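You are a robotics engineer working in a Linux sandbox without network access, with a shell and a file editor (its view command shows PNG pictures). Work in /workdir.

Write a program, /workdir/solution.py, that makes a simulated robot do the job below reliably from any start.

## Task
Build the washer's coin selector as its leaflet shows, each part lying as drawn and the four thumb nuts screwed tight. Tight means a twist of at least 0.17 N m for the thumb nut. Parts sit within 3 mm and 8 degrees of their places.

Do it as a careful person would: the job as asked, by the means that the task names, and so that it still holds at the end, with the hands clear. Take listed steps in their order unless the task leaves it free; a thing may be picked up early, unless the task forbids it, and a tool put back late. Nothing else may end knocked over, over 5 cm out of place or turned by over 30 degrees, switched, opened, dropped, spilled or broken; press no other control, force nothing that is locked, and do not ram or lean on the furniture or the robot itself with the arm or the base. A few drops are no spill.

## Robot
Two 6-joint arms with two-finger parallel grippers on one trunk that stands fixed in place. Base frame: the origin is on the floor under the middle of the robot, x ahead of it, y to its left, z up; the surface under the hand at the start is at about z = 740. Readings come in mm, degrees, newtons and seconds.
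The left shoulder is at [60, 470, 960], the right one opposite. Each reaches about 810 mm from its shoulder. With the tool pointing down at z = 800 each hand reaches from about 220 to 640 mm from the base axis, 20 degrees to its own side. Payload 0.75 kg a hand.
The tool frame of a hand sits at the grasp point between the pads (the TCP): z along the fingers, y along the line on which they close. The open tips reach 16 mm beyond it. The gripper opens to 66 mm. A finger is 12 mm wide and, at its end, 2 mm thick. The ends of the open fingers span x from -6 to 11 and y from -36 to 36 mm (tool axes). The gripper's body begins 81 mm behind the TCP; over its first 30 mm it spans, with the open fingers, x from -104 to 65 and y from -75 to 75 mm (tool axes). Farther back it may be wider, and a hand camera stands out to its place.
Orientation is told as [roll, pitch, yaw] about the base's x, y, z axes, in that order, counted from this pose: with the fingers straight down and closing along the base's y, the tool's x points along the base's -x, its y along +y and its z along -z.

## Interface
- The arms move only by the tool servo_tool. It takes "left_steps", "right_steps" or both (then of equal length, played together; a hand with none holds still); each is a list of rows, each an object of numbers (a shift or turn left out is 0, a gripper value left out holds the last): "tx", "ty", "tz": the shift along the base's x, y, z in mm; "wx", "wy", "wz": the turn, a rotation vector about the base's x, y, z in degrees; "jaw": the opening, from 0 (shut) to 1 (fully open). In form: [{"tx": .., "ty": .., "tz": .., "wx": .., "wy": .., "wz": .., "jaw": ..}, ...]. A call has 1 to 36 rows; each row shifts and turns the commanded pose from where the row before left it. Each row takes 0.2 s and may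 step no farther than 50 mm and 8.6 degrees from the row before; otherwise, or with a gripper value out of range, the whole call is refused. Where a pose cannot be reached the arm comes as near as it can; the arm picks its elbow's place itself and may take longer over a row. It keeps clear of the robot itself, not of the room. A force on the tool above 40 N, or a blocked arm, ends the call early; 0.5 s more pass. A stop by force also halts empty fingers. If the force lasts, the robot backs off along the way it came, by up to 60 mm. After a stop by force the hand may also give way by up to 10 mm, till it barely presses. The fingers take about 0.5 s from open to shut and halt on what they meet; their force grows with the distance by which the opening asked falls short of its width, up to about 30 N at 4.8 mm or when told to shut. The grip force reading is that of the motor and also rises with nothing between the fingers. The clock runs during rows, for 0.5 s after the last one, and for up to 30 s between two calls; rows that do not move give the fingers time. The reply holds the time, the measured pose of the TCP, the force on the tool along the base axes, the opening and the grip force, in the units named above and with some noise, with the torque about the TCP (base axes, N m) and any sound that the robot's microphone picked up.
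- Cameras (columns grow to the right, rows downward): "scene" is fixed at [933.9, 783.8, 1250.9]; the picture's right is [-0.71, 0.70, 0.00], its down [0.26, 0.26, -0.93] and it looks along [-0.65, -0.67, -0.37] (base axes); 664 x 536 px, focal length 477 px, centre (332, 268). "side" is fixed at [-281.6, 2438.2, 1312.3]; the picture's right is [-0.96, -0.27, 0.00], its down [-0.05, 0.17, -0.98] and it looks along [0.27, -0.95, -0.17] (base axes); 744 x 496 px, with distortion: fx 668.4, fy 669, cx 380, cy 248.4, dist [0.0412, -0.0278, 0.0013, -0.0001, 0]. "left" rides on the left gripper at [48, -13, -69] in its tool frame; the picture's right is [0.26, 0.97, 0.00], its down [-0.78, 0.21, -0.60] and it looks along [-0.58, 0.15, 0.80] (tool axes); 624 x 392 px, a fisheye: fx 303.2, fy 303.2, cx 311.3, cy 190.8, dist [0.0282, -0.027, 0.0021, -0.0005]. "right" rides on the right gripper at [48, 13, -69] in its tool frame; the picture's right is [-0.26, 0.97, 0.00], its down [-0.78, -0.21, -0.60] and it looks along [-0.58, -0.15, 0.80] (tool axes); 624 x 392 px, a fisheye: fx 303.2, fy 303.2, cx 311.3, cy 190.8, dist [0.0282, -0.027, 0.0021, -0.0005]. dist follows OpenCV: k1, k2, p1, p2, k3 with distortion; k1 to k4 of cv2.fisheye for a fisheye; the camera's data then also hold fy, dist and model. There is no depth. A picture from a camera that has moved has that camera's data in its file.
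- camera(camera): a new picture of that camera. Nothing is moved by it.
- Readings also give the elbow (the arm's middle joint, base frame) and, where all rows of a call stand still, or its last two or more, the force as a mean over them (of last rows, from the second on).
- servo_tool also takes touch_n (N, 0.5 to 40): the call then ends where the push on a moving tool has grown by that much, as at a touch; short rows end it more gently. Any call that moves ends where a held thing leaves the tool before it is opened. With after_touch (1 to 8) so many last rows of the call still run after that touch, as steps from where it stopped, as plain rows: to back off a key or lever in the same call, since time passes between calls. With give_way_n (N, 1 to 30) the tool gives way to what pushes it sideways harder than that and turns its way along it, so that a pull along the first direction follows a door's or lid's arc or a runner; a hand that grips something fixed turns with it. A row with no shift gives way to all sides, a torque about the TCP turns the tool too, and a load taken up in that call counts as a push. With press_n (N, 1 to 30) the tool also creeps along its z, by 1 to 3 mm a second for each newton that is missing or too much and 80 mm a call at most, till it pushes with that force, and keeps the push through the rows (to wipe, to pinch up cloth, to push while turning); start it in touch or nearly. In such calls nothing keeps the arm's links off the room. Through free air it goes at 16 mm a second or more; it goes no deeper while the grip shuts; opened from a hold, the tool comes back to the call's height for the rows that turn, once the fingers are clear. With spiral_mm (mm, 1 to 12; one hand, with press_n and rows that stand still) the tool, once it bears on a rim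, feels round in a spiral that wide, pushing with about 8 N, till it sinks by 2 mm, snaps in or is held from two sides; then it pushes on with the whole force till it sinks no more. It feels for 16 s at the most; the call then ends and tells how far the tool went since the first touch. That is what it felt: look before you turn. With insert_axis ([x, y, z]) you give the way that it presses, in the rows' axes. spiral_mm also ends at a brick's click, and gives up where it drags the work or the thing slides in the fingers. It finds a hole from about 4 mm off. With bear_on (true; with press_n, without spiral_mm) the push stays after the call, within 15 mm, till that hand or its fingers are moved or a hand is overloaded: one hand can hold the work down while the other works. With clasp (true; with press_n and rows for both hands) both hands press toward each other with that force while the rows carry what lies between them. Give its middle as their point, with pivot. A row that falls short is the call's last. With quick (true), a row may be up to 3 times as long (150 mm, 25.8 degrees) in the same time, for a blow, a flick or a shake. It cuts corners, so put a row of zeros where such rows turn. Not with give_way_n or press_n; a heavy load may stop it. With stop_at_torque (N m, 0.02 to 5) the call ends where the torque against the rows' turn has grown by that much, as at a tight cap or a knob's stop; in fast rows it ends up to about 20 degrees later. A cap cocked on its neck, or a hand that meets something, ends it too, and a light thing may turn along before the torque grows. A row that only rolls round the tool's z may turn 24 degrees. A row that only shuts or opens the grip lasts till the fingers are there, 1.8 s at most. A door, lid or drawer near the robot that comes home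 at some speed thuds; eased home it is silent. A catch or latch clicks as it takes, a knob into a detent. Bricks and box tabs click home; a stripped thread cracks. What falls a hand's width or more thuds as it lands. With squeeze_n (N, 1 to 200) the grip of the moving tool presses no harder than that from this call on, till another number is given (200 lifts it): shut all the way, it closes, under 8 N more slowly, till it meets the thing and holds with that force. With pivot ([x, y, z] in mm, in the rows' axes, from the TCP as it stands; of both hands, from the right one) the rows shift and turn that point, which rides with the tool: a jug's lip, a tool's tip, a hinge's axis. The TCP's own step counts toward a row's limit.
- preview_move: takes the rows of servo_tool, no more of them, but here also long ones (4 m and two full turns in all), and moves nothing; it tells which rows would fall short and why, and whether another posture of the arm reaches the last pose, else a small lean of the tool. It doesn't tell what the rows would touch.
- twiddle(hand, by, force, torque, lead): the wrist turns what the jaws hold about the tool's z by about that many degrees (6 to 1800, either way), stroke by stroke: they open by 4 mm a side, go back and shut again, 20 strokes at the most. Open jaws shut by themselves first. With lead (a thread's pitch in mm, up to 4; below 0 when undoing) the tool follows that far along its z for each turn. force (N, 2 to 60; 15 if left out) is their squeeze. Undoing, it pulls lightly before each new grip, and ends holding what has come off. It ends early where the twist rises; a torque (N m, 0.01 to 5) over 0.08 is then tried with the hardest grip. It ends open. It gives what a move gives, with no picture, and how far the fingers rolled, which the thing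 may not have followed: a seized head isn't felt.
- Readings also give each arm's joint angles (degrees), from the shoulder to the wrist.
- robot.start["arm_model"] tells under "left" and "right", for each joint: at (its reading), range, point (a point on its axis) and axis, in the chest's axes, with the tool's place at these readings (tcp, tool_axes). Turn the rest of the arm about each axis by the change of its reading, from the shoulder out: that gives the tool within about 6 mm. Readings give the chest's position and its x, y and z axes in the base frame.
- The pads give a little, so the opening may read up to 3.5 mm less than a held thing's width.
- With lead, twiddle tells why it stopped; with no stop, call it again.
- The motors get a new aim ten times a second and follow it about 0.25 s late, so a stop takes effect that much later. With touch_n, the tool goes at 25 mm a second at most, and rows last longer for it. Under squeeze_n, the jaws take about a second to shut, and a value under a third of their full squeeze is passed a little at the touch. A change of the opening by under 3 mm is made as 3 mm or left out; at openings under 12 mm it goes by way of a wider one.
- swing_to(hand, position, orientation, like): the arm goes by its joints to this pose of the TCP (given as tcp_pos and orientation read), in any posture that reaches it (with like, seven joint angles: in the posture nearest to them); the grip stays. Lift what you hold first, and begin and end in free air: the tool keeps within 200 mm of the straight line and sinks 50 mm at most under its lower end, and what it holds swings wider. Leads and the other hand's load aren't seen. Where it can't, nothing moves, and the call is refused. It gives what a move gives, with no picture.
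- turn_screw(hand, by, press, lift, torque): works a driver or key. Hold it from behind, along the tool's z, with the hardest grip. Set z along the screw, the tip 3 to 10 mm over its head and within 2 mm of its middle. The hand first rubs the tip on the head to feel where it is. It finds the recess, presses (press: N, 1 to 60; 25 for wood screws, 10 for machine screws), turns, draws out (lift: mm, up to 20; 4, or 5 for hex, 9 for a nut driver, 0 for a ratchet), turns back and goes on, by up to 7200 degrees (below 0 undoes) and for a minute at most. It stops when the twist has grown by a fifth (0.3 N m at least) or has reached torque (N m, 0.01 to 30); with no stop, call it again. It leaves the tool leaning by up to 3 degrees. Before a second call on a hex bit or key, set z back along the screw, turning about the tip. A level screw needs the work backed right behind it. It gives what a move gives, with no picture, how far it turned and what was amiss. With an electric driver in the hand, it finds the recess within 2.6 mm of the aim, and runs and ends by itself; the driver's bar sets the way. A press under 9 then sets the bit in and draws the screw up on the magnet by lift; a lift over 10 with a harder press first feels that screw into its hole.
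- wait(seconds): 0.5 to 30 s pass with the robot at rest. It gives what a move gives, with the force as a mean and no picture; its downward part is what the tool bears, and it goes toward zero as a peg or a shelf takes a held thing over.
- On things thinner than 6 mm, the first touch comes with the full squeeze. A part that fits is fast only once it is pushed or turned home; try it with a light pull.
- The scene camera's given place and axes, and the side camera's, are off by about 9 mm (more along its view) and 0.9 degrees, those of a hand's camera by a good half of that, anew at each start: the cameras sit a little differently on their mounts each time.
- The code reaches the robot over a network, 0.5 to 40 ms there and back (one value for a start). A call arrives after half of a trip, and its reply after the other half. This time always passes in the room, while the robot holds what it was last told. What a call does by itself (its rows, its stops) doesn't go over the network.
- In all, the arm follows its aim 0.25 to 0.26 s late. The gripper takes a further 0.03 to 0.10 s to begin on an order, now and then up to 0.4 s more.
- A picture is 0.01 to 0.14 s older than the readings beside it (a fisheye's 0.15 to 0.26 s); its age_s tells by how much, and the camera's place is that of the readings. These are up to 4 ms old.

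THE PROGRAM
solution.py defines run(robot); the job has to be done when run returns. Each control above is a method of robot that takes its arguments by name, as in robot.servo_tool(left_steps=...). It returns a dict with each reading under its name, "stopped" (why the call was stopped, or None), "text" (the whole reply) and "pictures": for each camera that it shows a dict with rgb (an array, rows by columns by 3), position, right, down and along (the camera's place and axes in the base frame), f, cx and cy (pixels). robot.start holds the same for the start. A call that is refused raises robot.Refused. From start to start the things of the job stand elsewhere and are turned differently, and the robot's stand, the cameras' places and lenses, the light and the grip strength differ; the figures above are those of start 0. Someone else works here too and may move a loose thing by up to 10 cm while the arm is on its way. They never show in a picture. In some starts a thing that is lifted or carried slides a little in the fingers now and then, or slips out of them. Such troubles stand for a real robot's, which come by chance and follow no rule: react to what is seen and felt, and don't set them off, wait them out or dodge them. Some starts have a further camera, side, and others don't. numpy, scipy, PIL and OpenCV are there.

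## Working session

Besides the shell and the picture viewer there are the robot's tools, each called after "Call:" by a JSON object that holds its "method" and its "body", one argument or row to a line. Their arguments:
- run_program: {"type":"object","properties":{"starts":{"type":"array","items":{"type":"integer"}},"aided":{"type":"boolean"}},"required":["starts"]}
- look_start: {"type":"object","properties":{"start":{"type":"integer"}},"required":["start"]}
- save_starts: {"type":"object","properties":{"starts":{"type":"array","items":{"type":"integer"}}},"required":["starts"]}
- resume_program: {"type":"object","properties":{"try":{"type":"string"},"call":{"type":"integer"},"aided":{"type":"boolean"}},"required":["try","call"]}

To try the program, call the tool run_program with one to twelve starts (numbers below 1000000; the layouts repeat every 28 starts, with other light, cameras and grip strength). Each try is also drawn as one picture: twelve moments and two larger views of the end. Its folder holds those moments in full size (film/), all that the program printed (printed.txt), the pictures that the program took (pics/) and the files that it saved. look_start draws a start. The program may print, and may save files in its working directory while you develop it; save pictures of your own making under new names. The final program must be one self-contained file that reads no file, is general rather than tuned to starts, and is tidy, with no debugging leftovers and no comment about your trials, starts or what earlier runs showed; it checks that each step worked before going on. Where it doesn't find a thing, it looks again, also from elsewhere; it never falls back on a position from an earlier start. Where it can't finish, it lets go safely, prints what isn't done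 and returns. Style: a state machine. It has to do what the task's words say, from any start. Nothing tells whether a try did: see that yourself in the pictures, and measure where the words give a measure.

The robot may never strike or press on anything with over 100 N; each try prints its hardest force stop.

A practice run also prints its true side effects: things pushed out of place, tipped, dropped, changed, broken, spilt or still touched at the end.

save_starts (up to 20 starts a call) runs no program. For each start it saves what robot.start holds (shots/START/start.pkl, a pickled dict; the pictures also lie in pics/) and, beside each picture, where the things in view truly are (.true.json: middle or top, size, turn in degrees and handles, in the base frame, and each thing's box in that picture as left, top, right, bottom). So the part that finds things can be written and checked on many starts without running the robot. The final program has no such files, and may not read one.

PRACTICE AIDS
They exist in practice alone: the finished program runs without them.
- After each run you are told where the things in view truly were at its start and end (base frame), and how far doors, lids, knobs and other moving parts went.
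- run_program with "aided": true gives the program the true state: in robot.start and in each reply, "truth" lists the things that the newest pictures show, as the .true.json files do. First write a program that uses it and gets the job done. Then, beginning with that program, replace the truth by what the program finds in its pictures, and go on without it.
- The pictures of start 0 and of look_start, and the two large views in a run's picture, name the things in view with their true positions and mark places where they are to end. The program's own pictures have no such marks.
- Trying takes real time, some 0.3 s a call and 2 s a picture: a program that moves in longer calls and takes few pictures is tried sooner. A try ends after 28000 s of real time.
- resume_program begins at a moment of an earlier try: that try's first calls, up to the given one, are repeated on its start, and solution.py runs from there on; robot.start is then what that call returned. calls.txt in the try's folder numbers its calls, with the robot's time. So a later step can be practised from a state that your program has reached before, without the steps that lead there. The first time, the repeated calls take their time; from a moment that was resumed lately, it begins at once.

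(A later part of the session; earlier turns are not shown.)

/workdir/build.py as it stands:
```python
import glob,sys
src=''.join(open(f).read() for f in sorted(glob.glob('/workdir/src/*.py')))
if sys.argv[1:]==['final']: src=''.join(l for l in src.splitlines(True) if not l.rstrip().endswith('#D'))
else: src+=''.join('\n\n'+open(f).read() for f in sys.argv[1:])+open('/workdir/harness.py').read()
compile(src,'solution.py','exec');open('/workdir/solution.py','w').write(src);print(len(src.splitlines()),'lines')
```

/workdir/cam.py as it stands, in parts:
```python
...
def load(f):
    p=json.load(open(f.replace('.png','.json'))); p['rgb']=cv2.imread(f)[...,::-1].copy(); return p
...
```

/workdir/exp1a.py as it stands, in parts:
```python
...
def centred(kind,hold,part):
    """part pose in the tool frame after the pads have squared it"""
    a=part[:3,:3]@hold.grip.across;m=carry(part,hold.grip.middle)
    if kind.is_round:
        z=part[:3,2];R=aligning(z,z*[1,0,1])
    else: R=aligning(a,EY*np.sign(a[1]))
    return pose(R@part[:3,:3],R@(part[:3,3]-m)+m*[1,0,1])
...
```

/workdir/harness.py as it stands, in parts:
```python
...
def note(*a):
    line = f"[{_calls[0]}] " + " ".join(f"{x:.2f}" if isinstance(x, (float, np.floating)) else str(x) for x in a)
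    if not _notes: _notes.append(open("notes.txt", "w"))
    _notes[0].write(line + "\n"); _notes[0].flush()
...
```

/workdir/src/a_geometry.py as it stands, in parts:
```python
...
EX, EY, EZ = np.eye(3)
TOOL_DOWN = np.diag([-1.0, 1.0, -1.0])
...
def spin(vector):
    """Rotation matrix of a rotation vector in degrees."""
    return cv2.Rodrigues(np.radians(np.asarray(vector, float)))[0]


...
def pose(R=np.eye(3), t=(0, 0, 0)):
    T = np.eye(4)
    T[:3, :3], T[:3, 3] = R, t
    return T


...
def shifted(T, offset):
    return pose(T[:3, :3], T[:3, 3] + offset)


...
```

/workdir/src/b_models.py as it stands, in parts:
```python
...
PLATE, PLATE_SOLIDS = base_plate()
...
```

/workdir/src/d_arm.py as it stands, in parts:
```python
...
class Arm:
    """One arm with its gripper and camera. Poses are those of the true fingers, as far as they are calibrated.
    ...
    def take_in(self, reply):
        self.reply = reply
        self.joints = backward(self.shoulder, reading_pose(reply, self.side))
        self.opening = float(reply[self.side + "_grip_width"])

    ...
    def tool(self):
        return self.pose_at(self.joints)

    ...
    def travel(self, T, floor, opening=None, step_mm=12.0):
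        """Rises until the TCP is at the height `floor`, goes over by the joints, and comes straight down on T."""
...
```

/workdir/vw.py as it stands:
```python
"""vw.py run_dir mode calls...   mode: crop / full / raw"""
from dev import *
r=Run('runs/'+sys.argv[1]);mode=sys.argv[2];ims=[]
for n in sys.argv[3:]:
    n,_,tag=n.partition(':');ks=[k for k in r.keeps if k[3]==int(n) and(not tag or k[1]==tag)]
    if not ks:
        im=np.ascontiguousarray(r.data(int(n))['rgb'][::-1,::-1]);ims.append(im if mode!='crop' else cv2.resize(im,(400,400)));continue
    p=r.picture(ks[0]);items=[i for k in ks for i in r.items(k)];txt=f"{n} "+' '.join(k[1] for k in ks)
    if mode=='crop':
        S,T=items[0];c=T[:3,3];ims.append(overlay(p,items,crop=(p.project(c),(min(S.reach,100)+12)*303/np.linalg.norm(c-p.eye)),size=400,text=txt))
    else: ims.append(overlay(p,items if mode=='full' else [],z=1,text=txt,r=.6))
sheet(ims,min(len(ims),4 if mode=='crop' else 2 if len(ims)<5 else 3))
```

```bash
cd /workdir
cat > exp3.py <<'E'
def down(x,y,z,yaw=0,lean=0): return pose(spin(EZ*yaw)@spin(-EY*lean)@TOOL_DOWN,(x,y,z))
def run(robot):
    L,R=arms=[Arm(robot,s) for s in('left','right')]
    R.travel(down(520,-200,860,30,0),900);L.travel(down(560,200,860,-30,15),900)
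    def both(rows,tag,**k):
        r=robot.servo_tool(left_steps=rows,right_steps=rows,**k)
        for a in arms: a.take_in(r)
        note(tag,*[x for a in arms for x in(a.tool[:3,3],a.joints)])
    for i in range(16): both([{'tz':30},{},{'tz':-22},{'tz':-4},{'tz':-4},{}],'A')
    for i in range(8): both([{'tz':.05},{'tz':-.05},{}],'B')
    for i in range(8): both([{'tz':-.5},{}],'C')
    for i in range(8): both([{'tz':-2},{}],'E')
    for i in range(4): both([{},{}],'S')
    T=R.tool
    def swing(T):
        ang=Rotation.from_matrix(T[:3,:3]@TOOL_DOWN).as_euler('xyz',degrees=True)
        R.take_in(robot.swing_to(hand='right',position=T[:3,3].tolist(),orientation=ang.tolist(),like=list(R.reply['right_joint angles'])))
    for i in range(10):
        swing(shifted(T,40*EZ));swing(shifted(T,10*EZ));note('D',R.tool[:3,3],R.joints,R.reply['time_s'])
E
python3 build.py exp3.py; python3 - <<'E'
import pickle
L=pickle.load(open('/workdir/runs/012_start23/log.pkl','rb'))
names=set()
for e in L:
    if e[0]=='camera':
        k=list(e[3].keys());names|={t['name'] for t in e[3].get('truth',[])}
print(k,names)
E
```

```text
1144 lines
['stopped', 'text', 'taken', 'truth', 'pic'] {'bounce anvil', 'coin cradle', 'counting switch', 'selector cover', 'thumb nut', 'brake magnet', 'return lever', 'short coin ramp', 'cover spacer', 'long coin ramp', 'parting wedge', 'gauge roller'}
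```

Call:
{"method": "run_program", "body": {
  "starts": [25],
  "aided": true
}}

```text
start 25: the program ran to its end; ended at 76 s after 66 calls; force stops 0; side effects: none; picture: runs/013_start25/film.png
truly, at the start (base frame, mm): long coin ramp middle [364.0, 49.0, 758.0], turned 149.0 degrees; short coin ramp middle [317.0, -324.0, 758.0], turned -152.0 degrees; parting wedge middle [518.0, -268.0, 758.0], turned 160.0 degrees; brake magnet middle [428.0, -128.0, 758.0], turned 8.0 degrees; gauge roller middle [399.0, -378.0, 758.0], turned 65.0 degrees; bounce anvil middle [578.0, -322.0, 758.0], turned -43.0 degrees; coin cradle middle [445.0, 138.0, 758.0], turned -50.0 degrees; return lever middle [387.0, -302.0, 758.0], turned 69.0 degrees; counting switch middle [346.0, -44.0, 758.0], turned 4.0 degrees; selector cover middle [540.0, 275.0, 776.0], turned -90.0 degrees; cover spacer middle [300.0, -43.0, 759.0], turned 11.0 degrees; cover spacer middle [599.0, 12.0, 759.0], turned 78.0 degrees; cover spacer middle [300.0, 273.0, 759.0], turned 95.0 degrees; cover spacer middle [424.0, 411.0, 759.0], turned 134.0 degrees; thumb nut middle [324.0, 217.0, 757.0], turned -82.0 degrees; thumb nut middle [611.0, 96.0, 757.0], turned -34.0 degrees
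truly, at the end (base frame, mm): long coin ramp middle [364.0, 49.0, 758.0], turned 149.0 degrees; short coin ramp middle [317.0, -324.0, 758.0], turned -152.0 degrees; parting wedge middle [518.0, -268.0, 758.0], turned 160.0 degrees; brake magnet middle [428.0, -128.0, 758.0], turned 8.0 degrees; gauge roller middle [399.0, -378.0, 758.0], turned 65.0 degrees; bounce anvil middle [578.0, -322.0, 758.0], turned -43.0 degrees; coin cradle middle [445.0, 138.0, 758.0], turned -50.0 degrees; return lever middle [387.0, -302.0, 758.0], turned 69.0 degrees; counting switch middle [346.0, -44.0, 758.0], turned 4.0 degrees; selector cover middle [540.0, 275.0, 776.0], turned -90.0 degrees; cover spacer middle [300.0, -43.0, 759.0], turned 11.0 degrees; cover spacer middle [599.0, 12.0, 759.0], turned 78.0 degrees; cover spacer middle [300.0, 273.0, 759.0], turned 95.0 degrees; cover spacer middle [424.0, 411.0, 759.0], turned 134.0 degrees; thumb nut middle [324.0, 217.0, 757.0], turned -82.0 degrees; thumb nut middle [611.0, 96.0, 757.0], turned -34.0 degrees
calls 66 real 50 cpu 1
```

```bash
cd /workdir; cat runs/013_start25/notes.txt | cut -c1-200
```

```text
[1] follow right 14 want [-31.02  18.38  12.06   0.09 -31.42 -60.79] miss [ 0.14  0.66  0.17 -0.31 -0.53  0.33] mm [-0.3  0.1 -7. ] 
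[2] follow left 11 want [ 13.72  26.61 -10.8   -0.61 -31.65  43.88] miss [ 0.11  0.76 -0.28  0.12  0.32  0.04] mm [-0.2  1.7 -6.2] 
[3] A [559.4 201.9 853.6] [-28.1  -39.17  59.86  -0.45  55.11   2.1 ] [ 519.3 -200.1  852.9] [ 30.55 -36.09  53.08  -0.31  73.42   0.74]
[4] A [559.2 200.3 853.4] [-28.27 -39.03  59.66  -0.4   55.18   1.91] [ 519.3 -200.1  853.7] [ 30.55 -36.15  53.02  -0.31  73.53   0.54]
[5] A [559.1 200.6 852.7] [-28.24 -39.03  59.79  -0.4   55.04   1.94] [ 519.1 -200.2  852.2] [ 30.55 -36.02  53.08  -0.31  73.44   0.54]
[6] A [558.1 201.1 852.6] [-28.25 -39.24  60.21  -0.4   54.84   1.93] [ 518.6 -200.5  852. ] [ 30.55 -36.06  53.19  -0.31  73.47   0.54]
[7] A [559.4 200.3 852.4] [-28.26 -38.92  59.65  -0.4   55.07   1.92] [ 519.8 -199.8  853.7] [ 30.55 -36.02  52.78  -0.31  73.64   0.54]
[8] A [558.7 200.7 853.1] [-28.24 -39.14  59.91  -0.43  55.03   2.05] [ 518.6 -200.5  852.8] [ 30.55 -36.11  53.13  -0.31  73.58   0.54]
[9] A [560.3 200.2 853.9] [-28.21 -38.86  59.24  -0.44  55.43   2.08] [ 519.1 -200.2  853.8] [ 30.55 -36.2   53.11  -0.31  73.5    0.54]
[10] A [559.6 200.7 853.4] [-28.2  -39.    59.6   -0.45  55.21   2.1 ] [ 519.5 -199.7  853.6] [ 30.58 -36.06  52.87  -0.31  73.59   0.56]
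[11] A [559.4 200.8 853.5] [-28.21 -39.05  59.67  -0.41  55.18   1.97] [ 519.3 -199.8  853.7] [ 30.58 -36.11  52.96  -0.31  73.56   0.57]
[12] A [558.8 200.9 852.8] [-28.23 -39.12  59.93  -0.41  54.99   1.95] [ 519.1 -200.3  853. ] [ 30.54 -36.16  53.19  -0.31  73.38   0.53]
[13] A [559.4 200.7 852.3] [-28.22 -38.95  59.73  -0.41  55.02   1.96] [ 518.9 -200.4  853.2] [ 30.54 -36.15  53.12  -0.31  73.53   0.53]
[14] A [558.6 201.  852.7] [-28.23 -39.15  60.02  -0.41  54.93   1.95] [ 519.4 -200.1  854.5] [ 30.55 -36.18  52.93  -0.31  73.66   0.53]
[15] A [559.6 200.6 853.6] [-28.22 -39.01  59.57  -0.41  55.24   1.96] [ 519.3 -200.2  854.6] [ 30.54 -36.22  52.98  -0.31  73.65   0.53]
[16] A [559.1 200.8 853.6] [-28.22 -39.11  59.77  -0.41  55.15   1.96] [ 519.  -200.3  854. ] [ 30.55 -36.17  53.    -0.31  73.67   0.54]
[17] A [559.4 200.6 852.7] [-28.23 -38.97  59.69  -0.41  55.09   1.95] [ 519.9 -199.8  853.8] [ 30.55 -36.    52.73  -0.31  73.67   0.53]
[18] A [559.2 200.7 852.2] [-28.23 -38.98  59.8   -0.41  54.98   1.95] [ 519.4 -200.1  853.3] [ 30.55 -36.1   53.01  -0.31  73.49   0.53]
[19] B [558.9 200.5 852.2] [-28.26 -38.95  59.74  -0.39  55.12   1.91] [ 519.3 -200.2  852.9] [ 30.54 -36.1   53.1   -0.31  73.41   0.53]
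[20] B [558.8 200.6 851.9] [-28.26 -38.96  59.81  -0.4   55.06   1.91] [ 519.3 -200.2  852.6] [ 30.54 -36.01  52.98  -0.31  73.53   0.53]
[21] B [558.9 200.8 851.6] [-28.23 -38.93  59.83  -0.4   55.01   1.94] [ 519.3 -200.2  852.4] [ 30.54 -35.99  52.99  -0.31  73.5    0.53]
[22] B [558.8 200.8 851.4] [-28.24 -38.94  59.87  -0.4   54.97   1.94] [ 519.2 -200.2  852.2] [ 30.55 -36.    53.04  -0.31  73.46   0.54]
[23] B [558.4 201.3 850.4] [-28.21 -38.92  60.02  -0.41  54.9    1.97] [ 518.9 -200.6  851.9] [ 30.53 -36.08  53.25  -0.31  73.33   0.52]
[24] B [558.3 201.3 850.1] [-28.22 -38.91  60.07  -0.4   54.84   1.96] [ 518.9 -200.6  851.7] [ 30.53 -35.99  53.12  -0.31  73.47   0.51]
[25] B [558.2 201.4 849.9] [-28.21 -38.92  60.13  -0.41  54.79   1.97] [ 518.8 -200.7  851.5] [ 30.52 -36.    53.19  -0.31  73.41   0.51]
[26] B [558.  201.3 849.4] [-28.24 -38.85  60.08  -0.4   54.87   1.94] [ 518.6 -200.6  851.1] [ 30.54 -36.    53.27  -0.31  73.33   0.53]
[27] C [558.  201.3 849.4] [-28.24 -38.85  60.08  -0.4   54.87   1.94] [ 518.6 -200.7  850.9] [ 30.53 -36.    53.31  -0.31  73.3    0.52]
[28] C [558.  201.3 849.1] [-28.24 -38.82  60.1   -0.4   54.83   1.94] [ 518.7 -200.5  850.6] [ 30.55 -35.94  53.25  -0.31  73.29   0.54]
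[29] C [558.  201.4 848.2] [-28.23 -38.7   60.04  -0.39  54.87   1.95] [ 519.  -200.3  850.2] [ 30.55 -35.91  53.28  -0.31  73.14   0.54]
[30] C [558.1 201.4 848.1] [-28.22 -38.68  60.01  -0.4   54.87   1.96] [ 518.8 -200.6  850.2] [ 30.53 -35.98  53.41  -0.31  73.07   0.52]
[31] C [558.8 200.9 848. ] [-28.23 -38.62  59.96  -0.4   54.66   1.95] [ 518.7 -200.7  850. ] [ 30.53 -35.92  53.34  -0.31  73.19   0.52]
[32] C [558.7 201.  847.8] [-28.23 -38.63  60.02  -0.4   54.61   1.95] [ 519.2 -200.4  849.7] [ 30.53 -35.92  53.4   -0.31  72.92   0.52]
[33] C [559.  200.8 847.7] [-28.23 -38.61  60.03  -0.41  54.49   1.95] [ 519.2 -200.4  849.2] [ 30.53 -35.89  53.44  -0.31  72.85   0.52]
[34] C [559.  200.8 847.5] [-28.23 -38.6   60.04  -0.41  54.46   1.95] [ 519.2 -200.3  848.2] [ 30.54 -35.73  53.34  -0.31  72.89   0.53]
[35] E [559.  200.9 846.1] [-28.22 -38.5   60.14  -0.41  54.26   1.97] [ 519.1 -200.4  847.5] [ 30.53 -35.79  53.59  -0.31  72.6    0.53]
[36] E [559.3 200.5 844.3] [-28.24 -38.32  60.2   -0.41  53.92   1.95] [ 518.5 -200.9  843.6] [ 30.52 -35.6   54.02  -0.31  72.08   0.52]
[37] E [559.5 200.7 842.4] [-28.2  -38.15  60.28  -0.45  53.68   2.11] [ 518.1 -200.8  841.2] [ 30.55 -35.33  54.01  -0.31  72.03   0.55]
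[38] E [559.2 200.9 840. ] [-28.2  -38.03  60.54  -0.46  53.29   2.12] [ 518.5 -200.7  840.3] [ 30.54 -35.26  54.05  -0.31  71.81   0.54]
[39] E [559.2 201.  838.8] [-28.19 -37.94  60.62  -0.46  53.12   2.13] [ 519.1 -200.5  838.5] [ 30.52 -35.06  54.04  -0.31  71.52   0.52]
[40] E [558.8 201.  836.4] [-28.21 -37.81  60.87  -0.46  52.74   2.11] [ 519.6 -200.2  838. ] [ 30.53 -35.05  54.12  -0.31  71.23   0.53]
[41] E [558.3 201.2 833. ] [-28.22 -37.45  60.85  -0.44  52.7    2.09] [ 519.5 -200.2  835.3] [ 30.53 -34.71  54.03  -0.31  71.19   0.53]
[42] E [559.1 201.  832. ] [-28.2  -37.32  60.86  -0.46  52.37   2.13] [ 519.3 -200.1  833.3] [ 30.55 -34.51  54.05  -0.31  71.06   0.55]
[43] S [559.  201.  831.7] [-28.2  -37.31  60.9   -0.46  52.31   2.12] [ 519.2 -200.2  833.1] [ 30.55 -34.52  54.12  -0.31  71.01   0.55]
[44] S [558.9 201.1 831.5] [-28.2  -37.32  60.96  -0.46  52.26   2.13] [ 519.2 -200.2  832.9] [ 30.55 -34.51  54.13  -0.31  70.98   0.55]
[45] S [558.8 201.3 831.5] [-28.18 -37.3   60.9   -0.46  52.4    2.14] [ 519.3 -200.2  832.7] [ 30.54 -34.47  54.1   -0.31  70.97   0.54]
[46] S [558.7 201.3 831.3] [-28.19 -37.3   60.94  -0.46  52.36   2.13] [ 519.2 -200.2  832.5] [ 30.55 -34.48  54.15  -0.31  70.93   0.55]
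[48] D [ 518.4 -201.1  839.6] [ 30.54 -34.81  53.34  -0.41  72.67   0.56] 61.90
[50] D [ 518.4 -200.8  839.4] [ 30.57 -34.76  53.29  -0.41  72.67   0.59] 63.50
[52] D [ 518.2 -200.9  839.5] [ 30.57 -34.81  53.38  -0.41  72.64   0.59] 65.00
[54] D [ 518.2 -201.   839.4] [ 30.56 -34.82  53.41  -0.41  72.62   0.59] 66.60
[56] D [ 518.2 -200.9  839.2] [ 30.57 -34.79  53.4   -0.41  72.6    0.59] 68.20
[58] D [ 518.  -201.3  839. ] [ 30.55 -34.86  53.57  -0.41  72.5    0.57] 69.70
[60] D [ 518.4 -200.8  838.9] [ 30.57 -34.72  53.32  -0.41  72.6    0.59] 71.30
[62] D [ 517.7 -201.3  839.5] [ 30.56 -34.95  53.64  -0.41  72.52   0.59] 72.90
[64] D [ 517.6 -201.   839.4] [ 30.6  -34.93  53.62  -0.41  72.51   0.62] 74.50
[66] D [ 518.3 -200.8  839.5] [ 30.58 -34.78  53.32  -0.41  72.67   0.6 ] 76.00
```

```bash
cd /workdir
python3 vw.py 012_start25 raw 3 5 7 9 11 13 24 26 28
```

```text
(no output)
```

View /workdir/pics/m1.png

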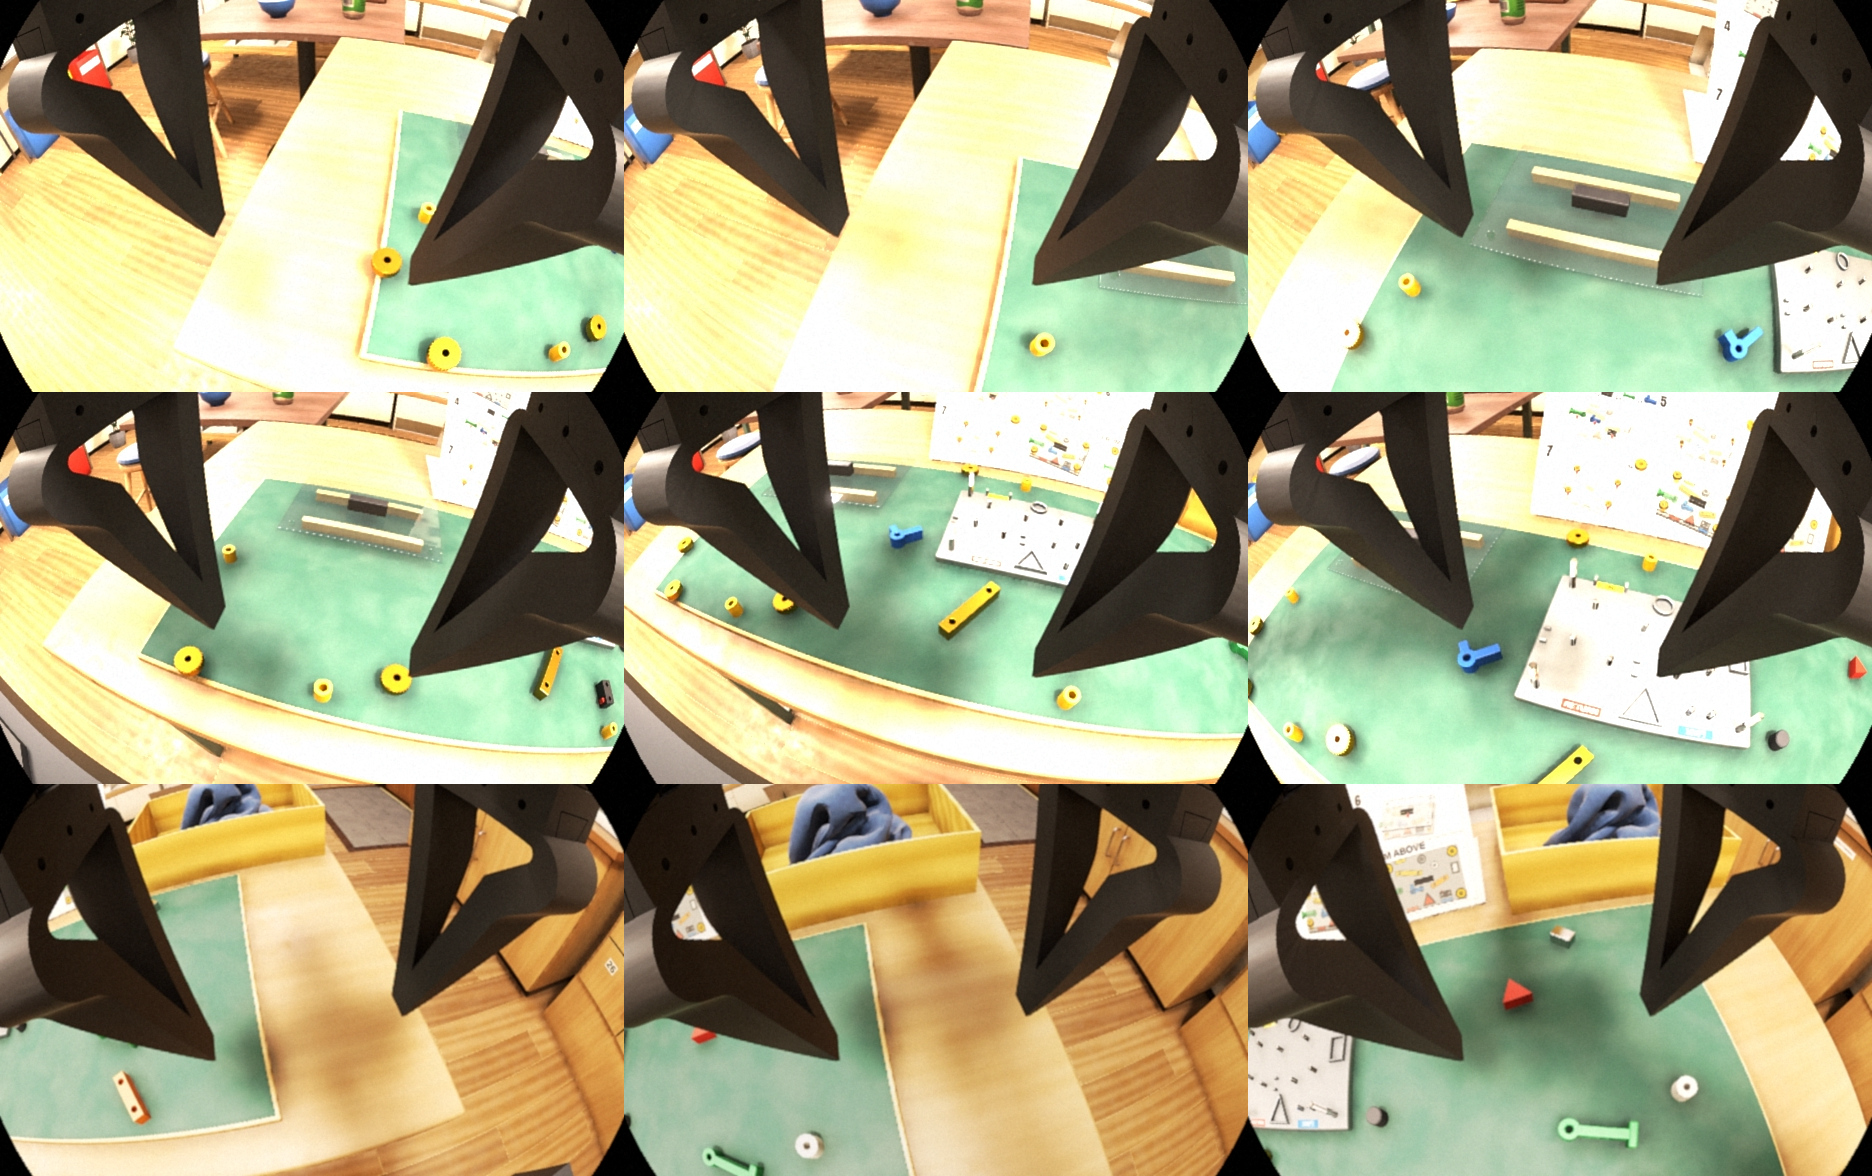

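```bash
cd /workdir && ls -la . src && wc -l src/*.py *.py
```

```text
.:
total 230056
drwxr-xr-x  7 agent agent      4096 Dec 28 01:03 .
drwxr-xr-x 22 root  root       4096 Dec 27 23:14 ..
-rw-r--r--  1 agent agent 129384998 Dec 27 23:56 Vs.pkl
-rw-r--r--  1 agent agent 105930290 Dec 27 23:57 Vs2.pkl
-rw-r--r--  1 agent agent     10562 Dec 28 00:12 Vs3.pkl
-rw-r--r--  1 agent agent       710 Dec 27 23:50 an1.py
-rw-r--r--  1 agent agent       543 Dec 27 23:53 an2.py
-rw-r--r--  1 agent agent      1749 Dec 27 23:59 an3.py
-rw-r--r--  1 agent agent      1860 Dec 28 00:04 an4.py
-rw-r--r--  1 agent agent      2540 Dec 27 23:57 ba2.py
-rw-r--r--  1 agent agent      4318 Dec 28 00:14 ba_finger.py
-rw-r--r--  1 agent agent      4378 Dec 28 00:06 ba_parts.py
-rw-r--r--  1 agent agent      5976 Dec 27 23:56 ba_plate.py
-rw-r--r--  1 agent agent      3805 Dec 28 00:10 ba_plate2.py
-rw-r--r--  1 agent agent      1917 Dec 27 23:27 base_exp.py
-rw-r--r--  1 agent agent       412 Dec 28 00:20 build.py
-rw-r--r--  1 agent agent       986 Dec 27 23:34 cam.py
-rw-r--r--  1 agent agent      2328 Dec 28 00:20 dev.py
-rw-r--r--  1 agent agent      6582 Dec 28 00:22 exp1.py
-rw-r--r--  1 agent agent      4860 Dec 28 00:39 exp1a.py
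-rw-r--r--  1 agent agent      3017 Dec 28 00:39 exp2.py
-rw-r--r--  1 agent agent      1102 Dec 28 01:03 exp3.py
-rw-r--r--  1 agent agent      1959 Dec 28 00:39 harness.py
-rw-r--r--  1 agent agent      1323 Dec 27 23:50 kin.py
-rw-r--r--  1 agent agent       769 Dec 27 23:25 lib0.py
drwxr-xr-x  2 agent agent      4096 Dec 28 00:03 pics
drwxr-xr-x 16 agent agent      4096 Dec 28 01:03 runs
drwxr-xr-x 30 agent agent      4096 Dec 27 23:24 shots
-rw-r--r--  1 agent agent     55665 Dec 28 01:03 solution.py
drwxr-xr-x  2 agent agent      4096 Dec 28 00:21 src
drwxr-xr-x  3 agent agent      4096 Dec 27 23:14 start0
-rw-r--r--  1 agent agent       741 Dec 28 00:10 t1.py
-rw-r--r--  1 agent agent      1459 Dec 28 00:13 t2.py
-rw-r--r--  1 agent agent       366 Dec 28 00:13 t3.py
-rw-r--r--  1 agent agent       375 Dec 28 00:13 t4.py
-rw-r--r--  1 agent agent       858 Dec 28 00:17 t5.py
-rw-r--r--  1 agent agent      2550 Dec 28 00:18 t6.py
-rw-r--r--  1 agent agent       437 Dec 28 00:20 t7.py
-rw-r--r--  1 agent agent       850 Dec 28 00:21 t8.py
-rw-r--r--  1 agent agent      1389 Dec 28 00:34 t9.py
-rw-r--r--  1 agent agent       875 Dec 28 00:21 tr.py
-rw-r--r--  1 agent agent       796 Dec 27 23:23 truth_tab.py
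-rw-r--r--  1 agent agent       823 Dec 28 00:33 vw.py

src:
total 76
drwxr-xr-x 2 agent agent 4096 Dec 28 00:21 .
drwxr-xr-x 7 agent agent 4096 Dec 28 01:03 ..
-rw-r--r-- 1 agent agent 9217 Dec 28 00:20 a_geometry.py
-rw-r--r-- 1 agent agent 8822 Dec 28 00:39 b_models.py
-rw-r--r-- 1 agent agent 8694 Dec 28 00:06 c_vision.py
-rw-r--r-- 1 agent agent 9532 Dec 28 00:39 d_arm.py
-rw-r--r-- 1 agent agent 6686 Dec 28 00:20 e_calibration.py
-rw-r--r-- 1 agent agent 2722 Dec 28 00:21 f_world.py
-rw-r--r-- 1 agent agent 6929 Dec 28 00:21 g_plans.py
   241 src/a_geometry.py
   155 src/b_models.py
   163 src/c_vision.py
   188 src/d_arm.py
   125 src/e_calibration.py
    66 src/f_world.py
   151 src/g_plans.py
    13 an1.py
    11 an2.py
    29 an3.py
    31 an4.py
    42 ba2.py
    70 ba_finger.py
    46 ba_parts.py
    84 ba_plate.py
    54 ba_plate2.py
    35 base_exp.py
     5 build.py
    15 cam.py
    36 dev.py
    93 exp1.py
    68 exp1a.py
    48 exp2.py
    19 exp3.py
    34 harness.py
    26 kin.py
    15 lib0.py
  1144 solution.py
    15 t1.py
    26 t2.py
     8 t3.py
     8 t4.py
    15 t5.py
    34 t6.py
     8 t7.py
    11 t8.py
    18 t9.py
    13 tr.py
    10 truth_tab.py
    12 vw.py
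  3185 total
```

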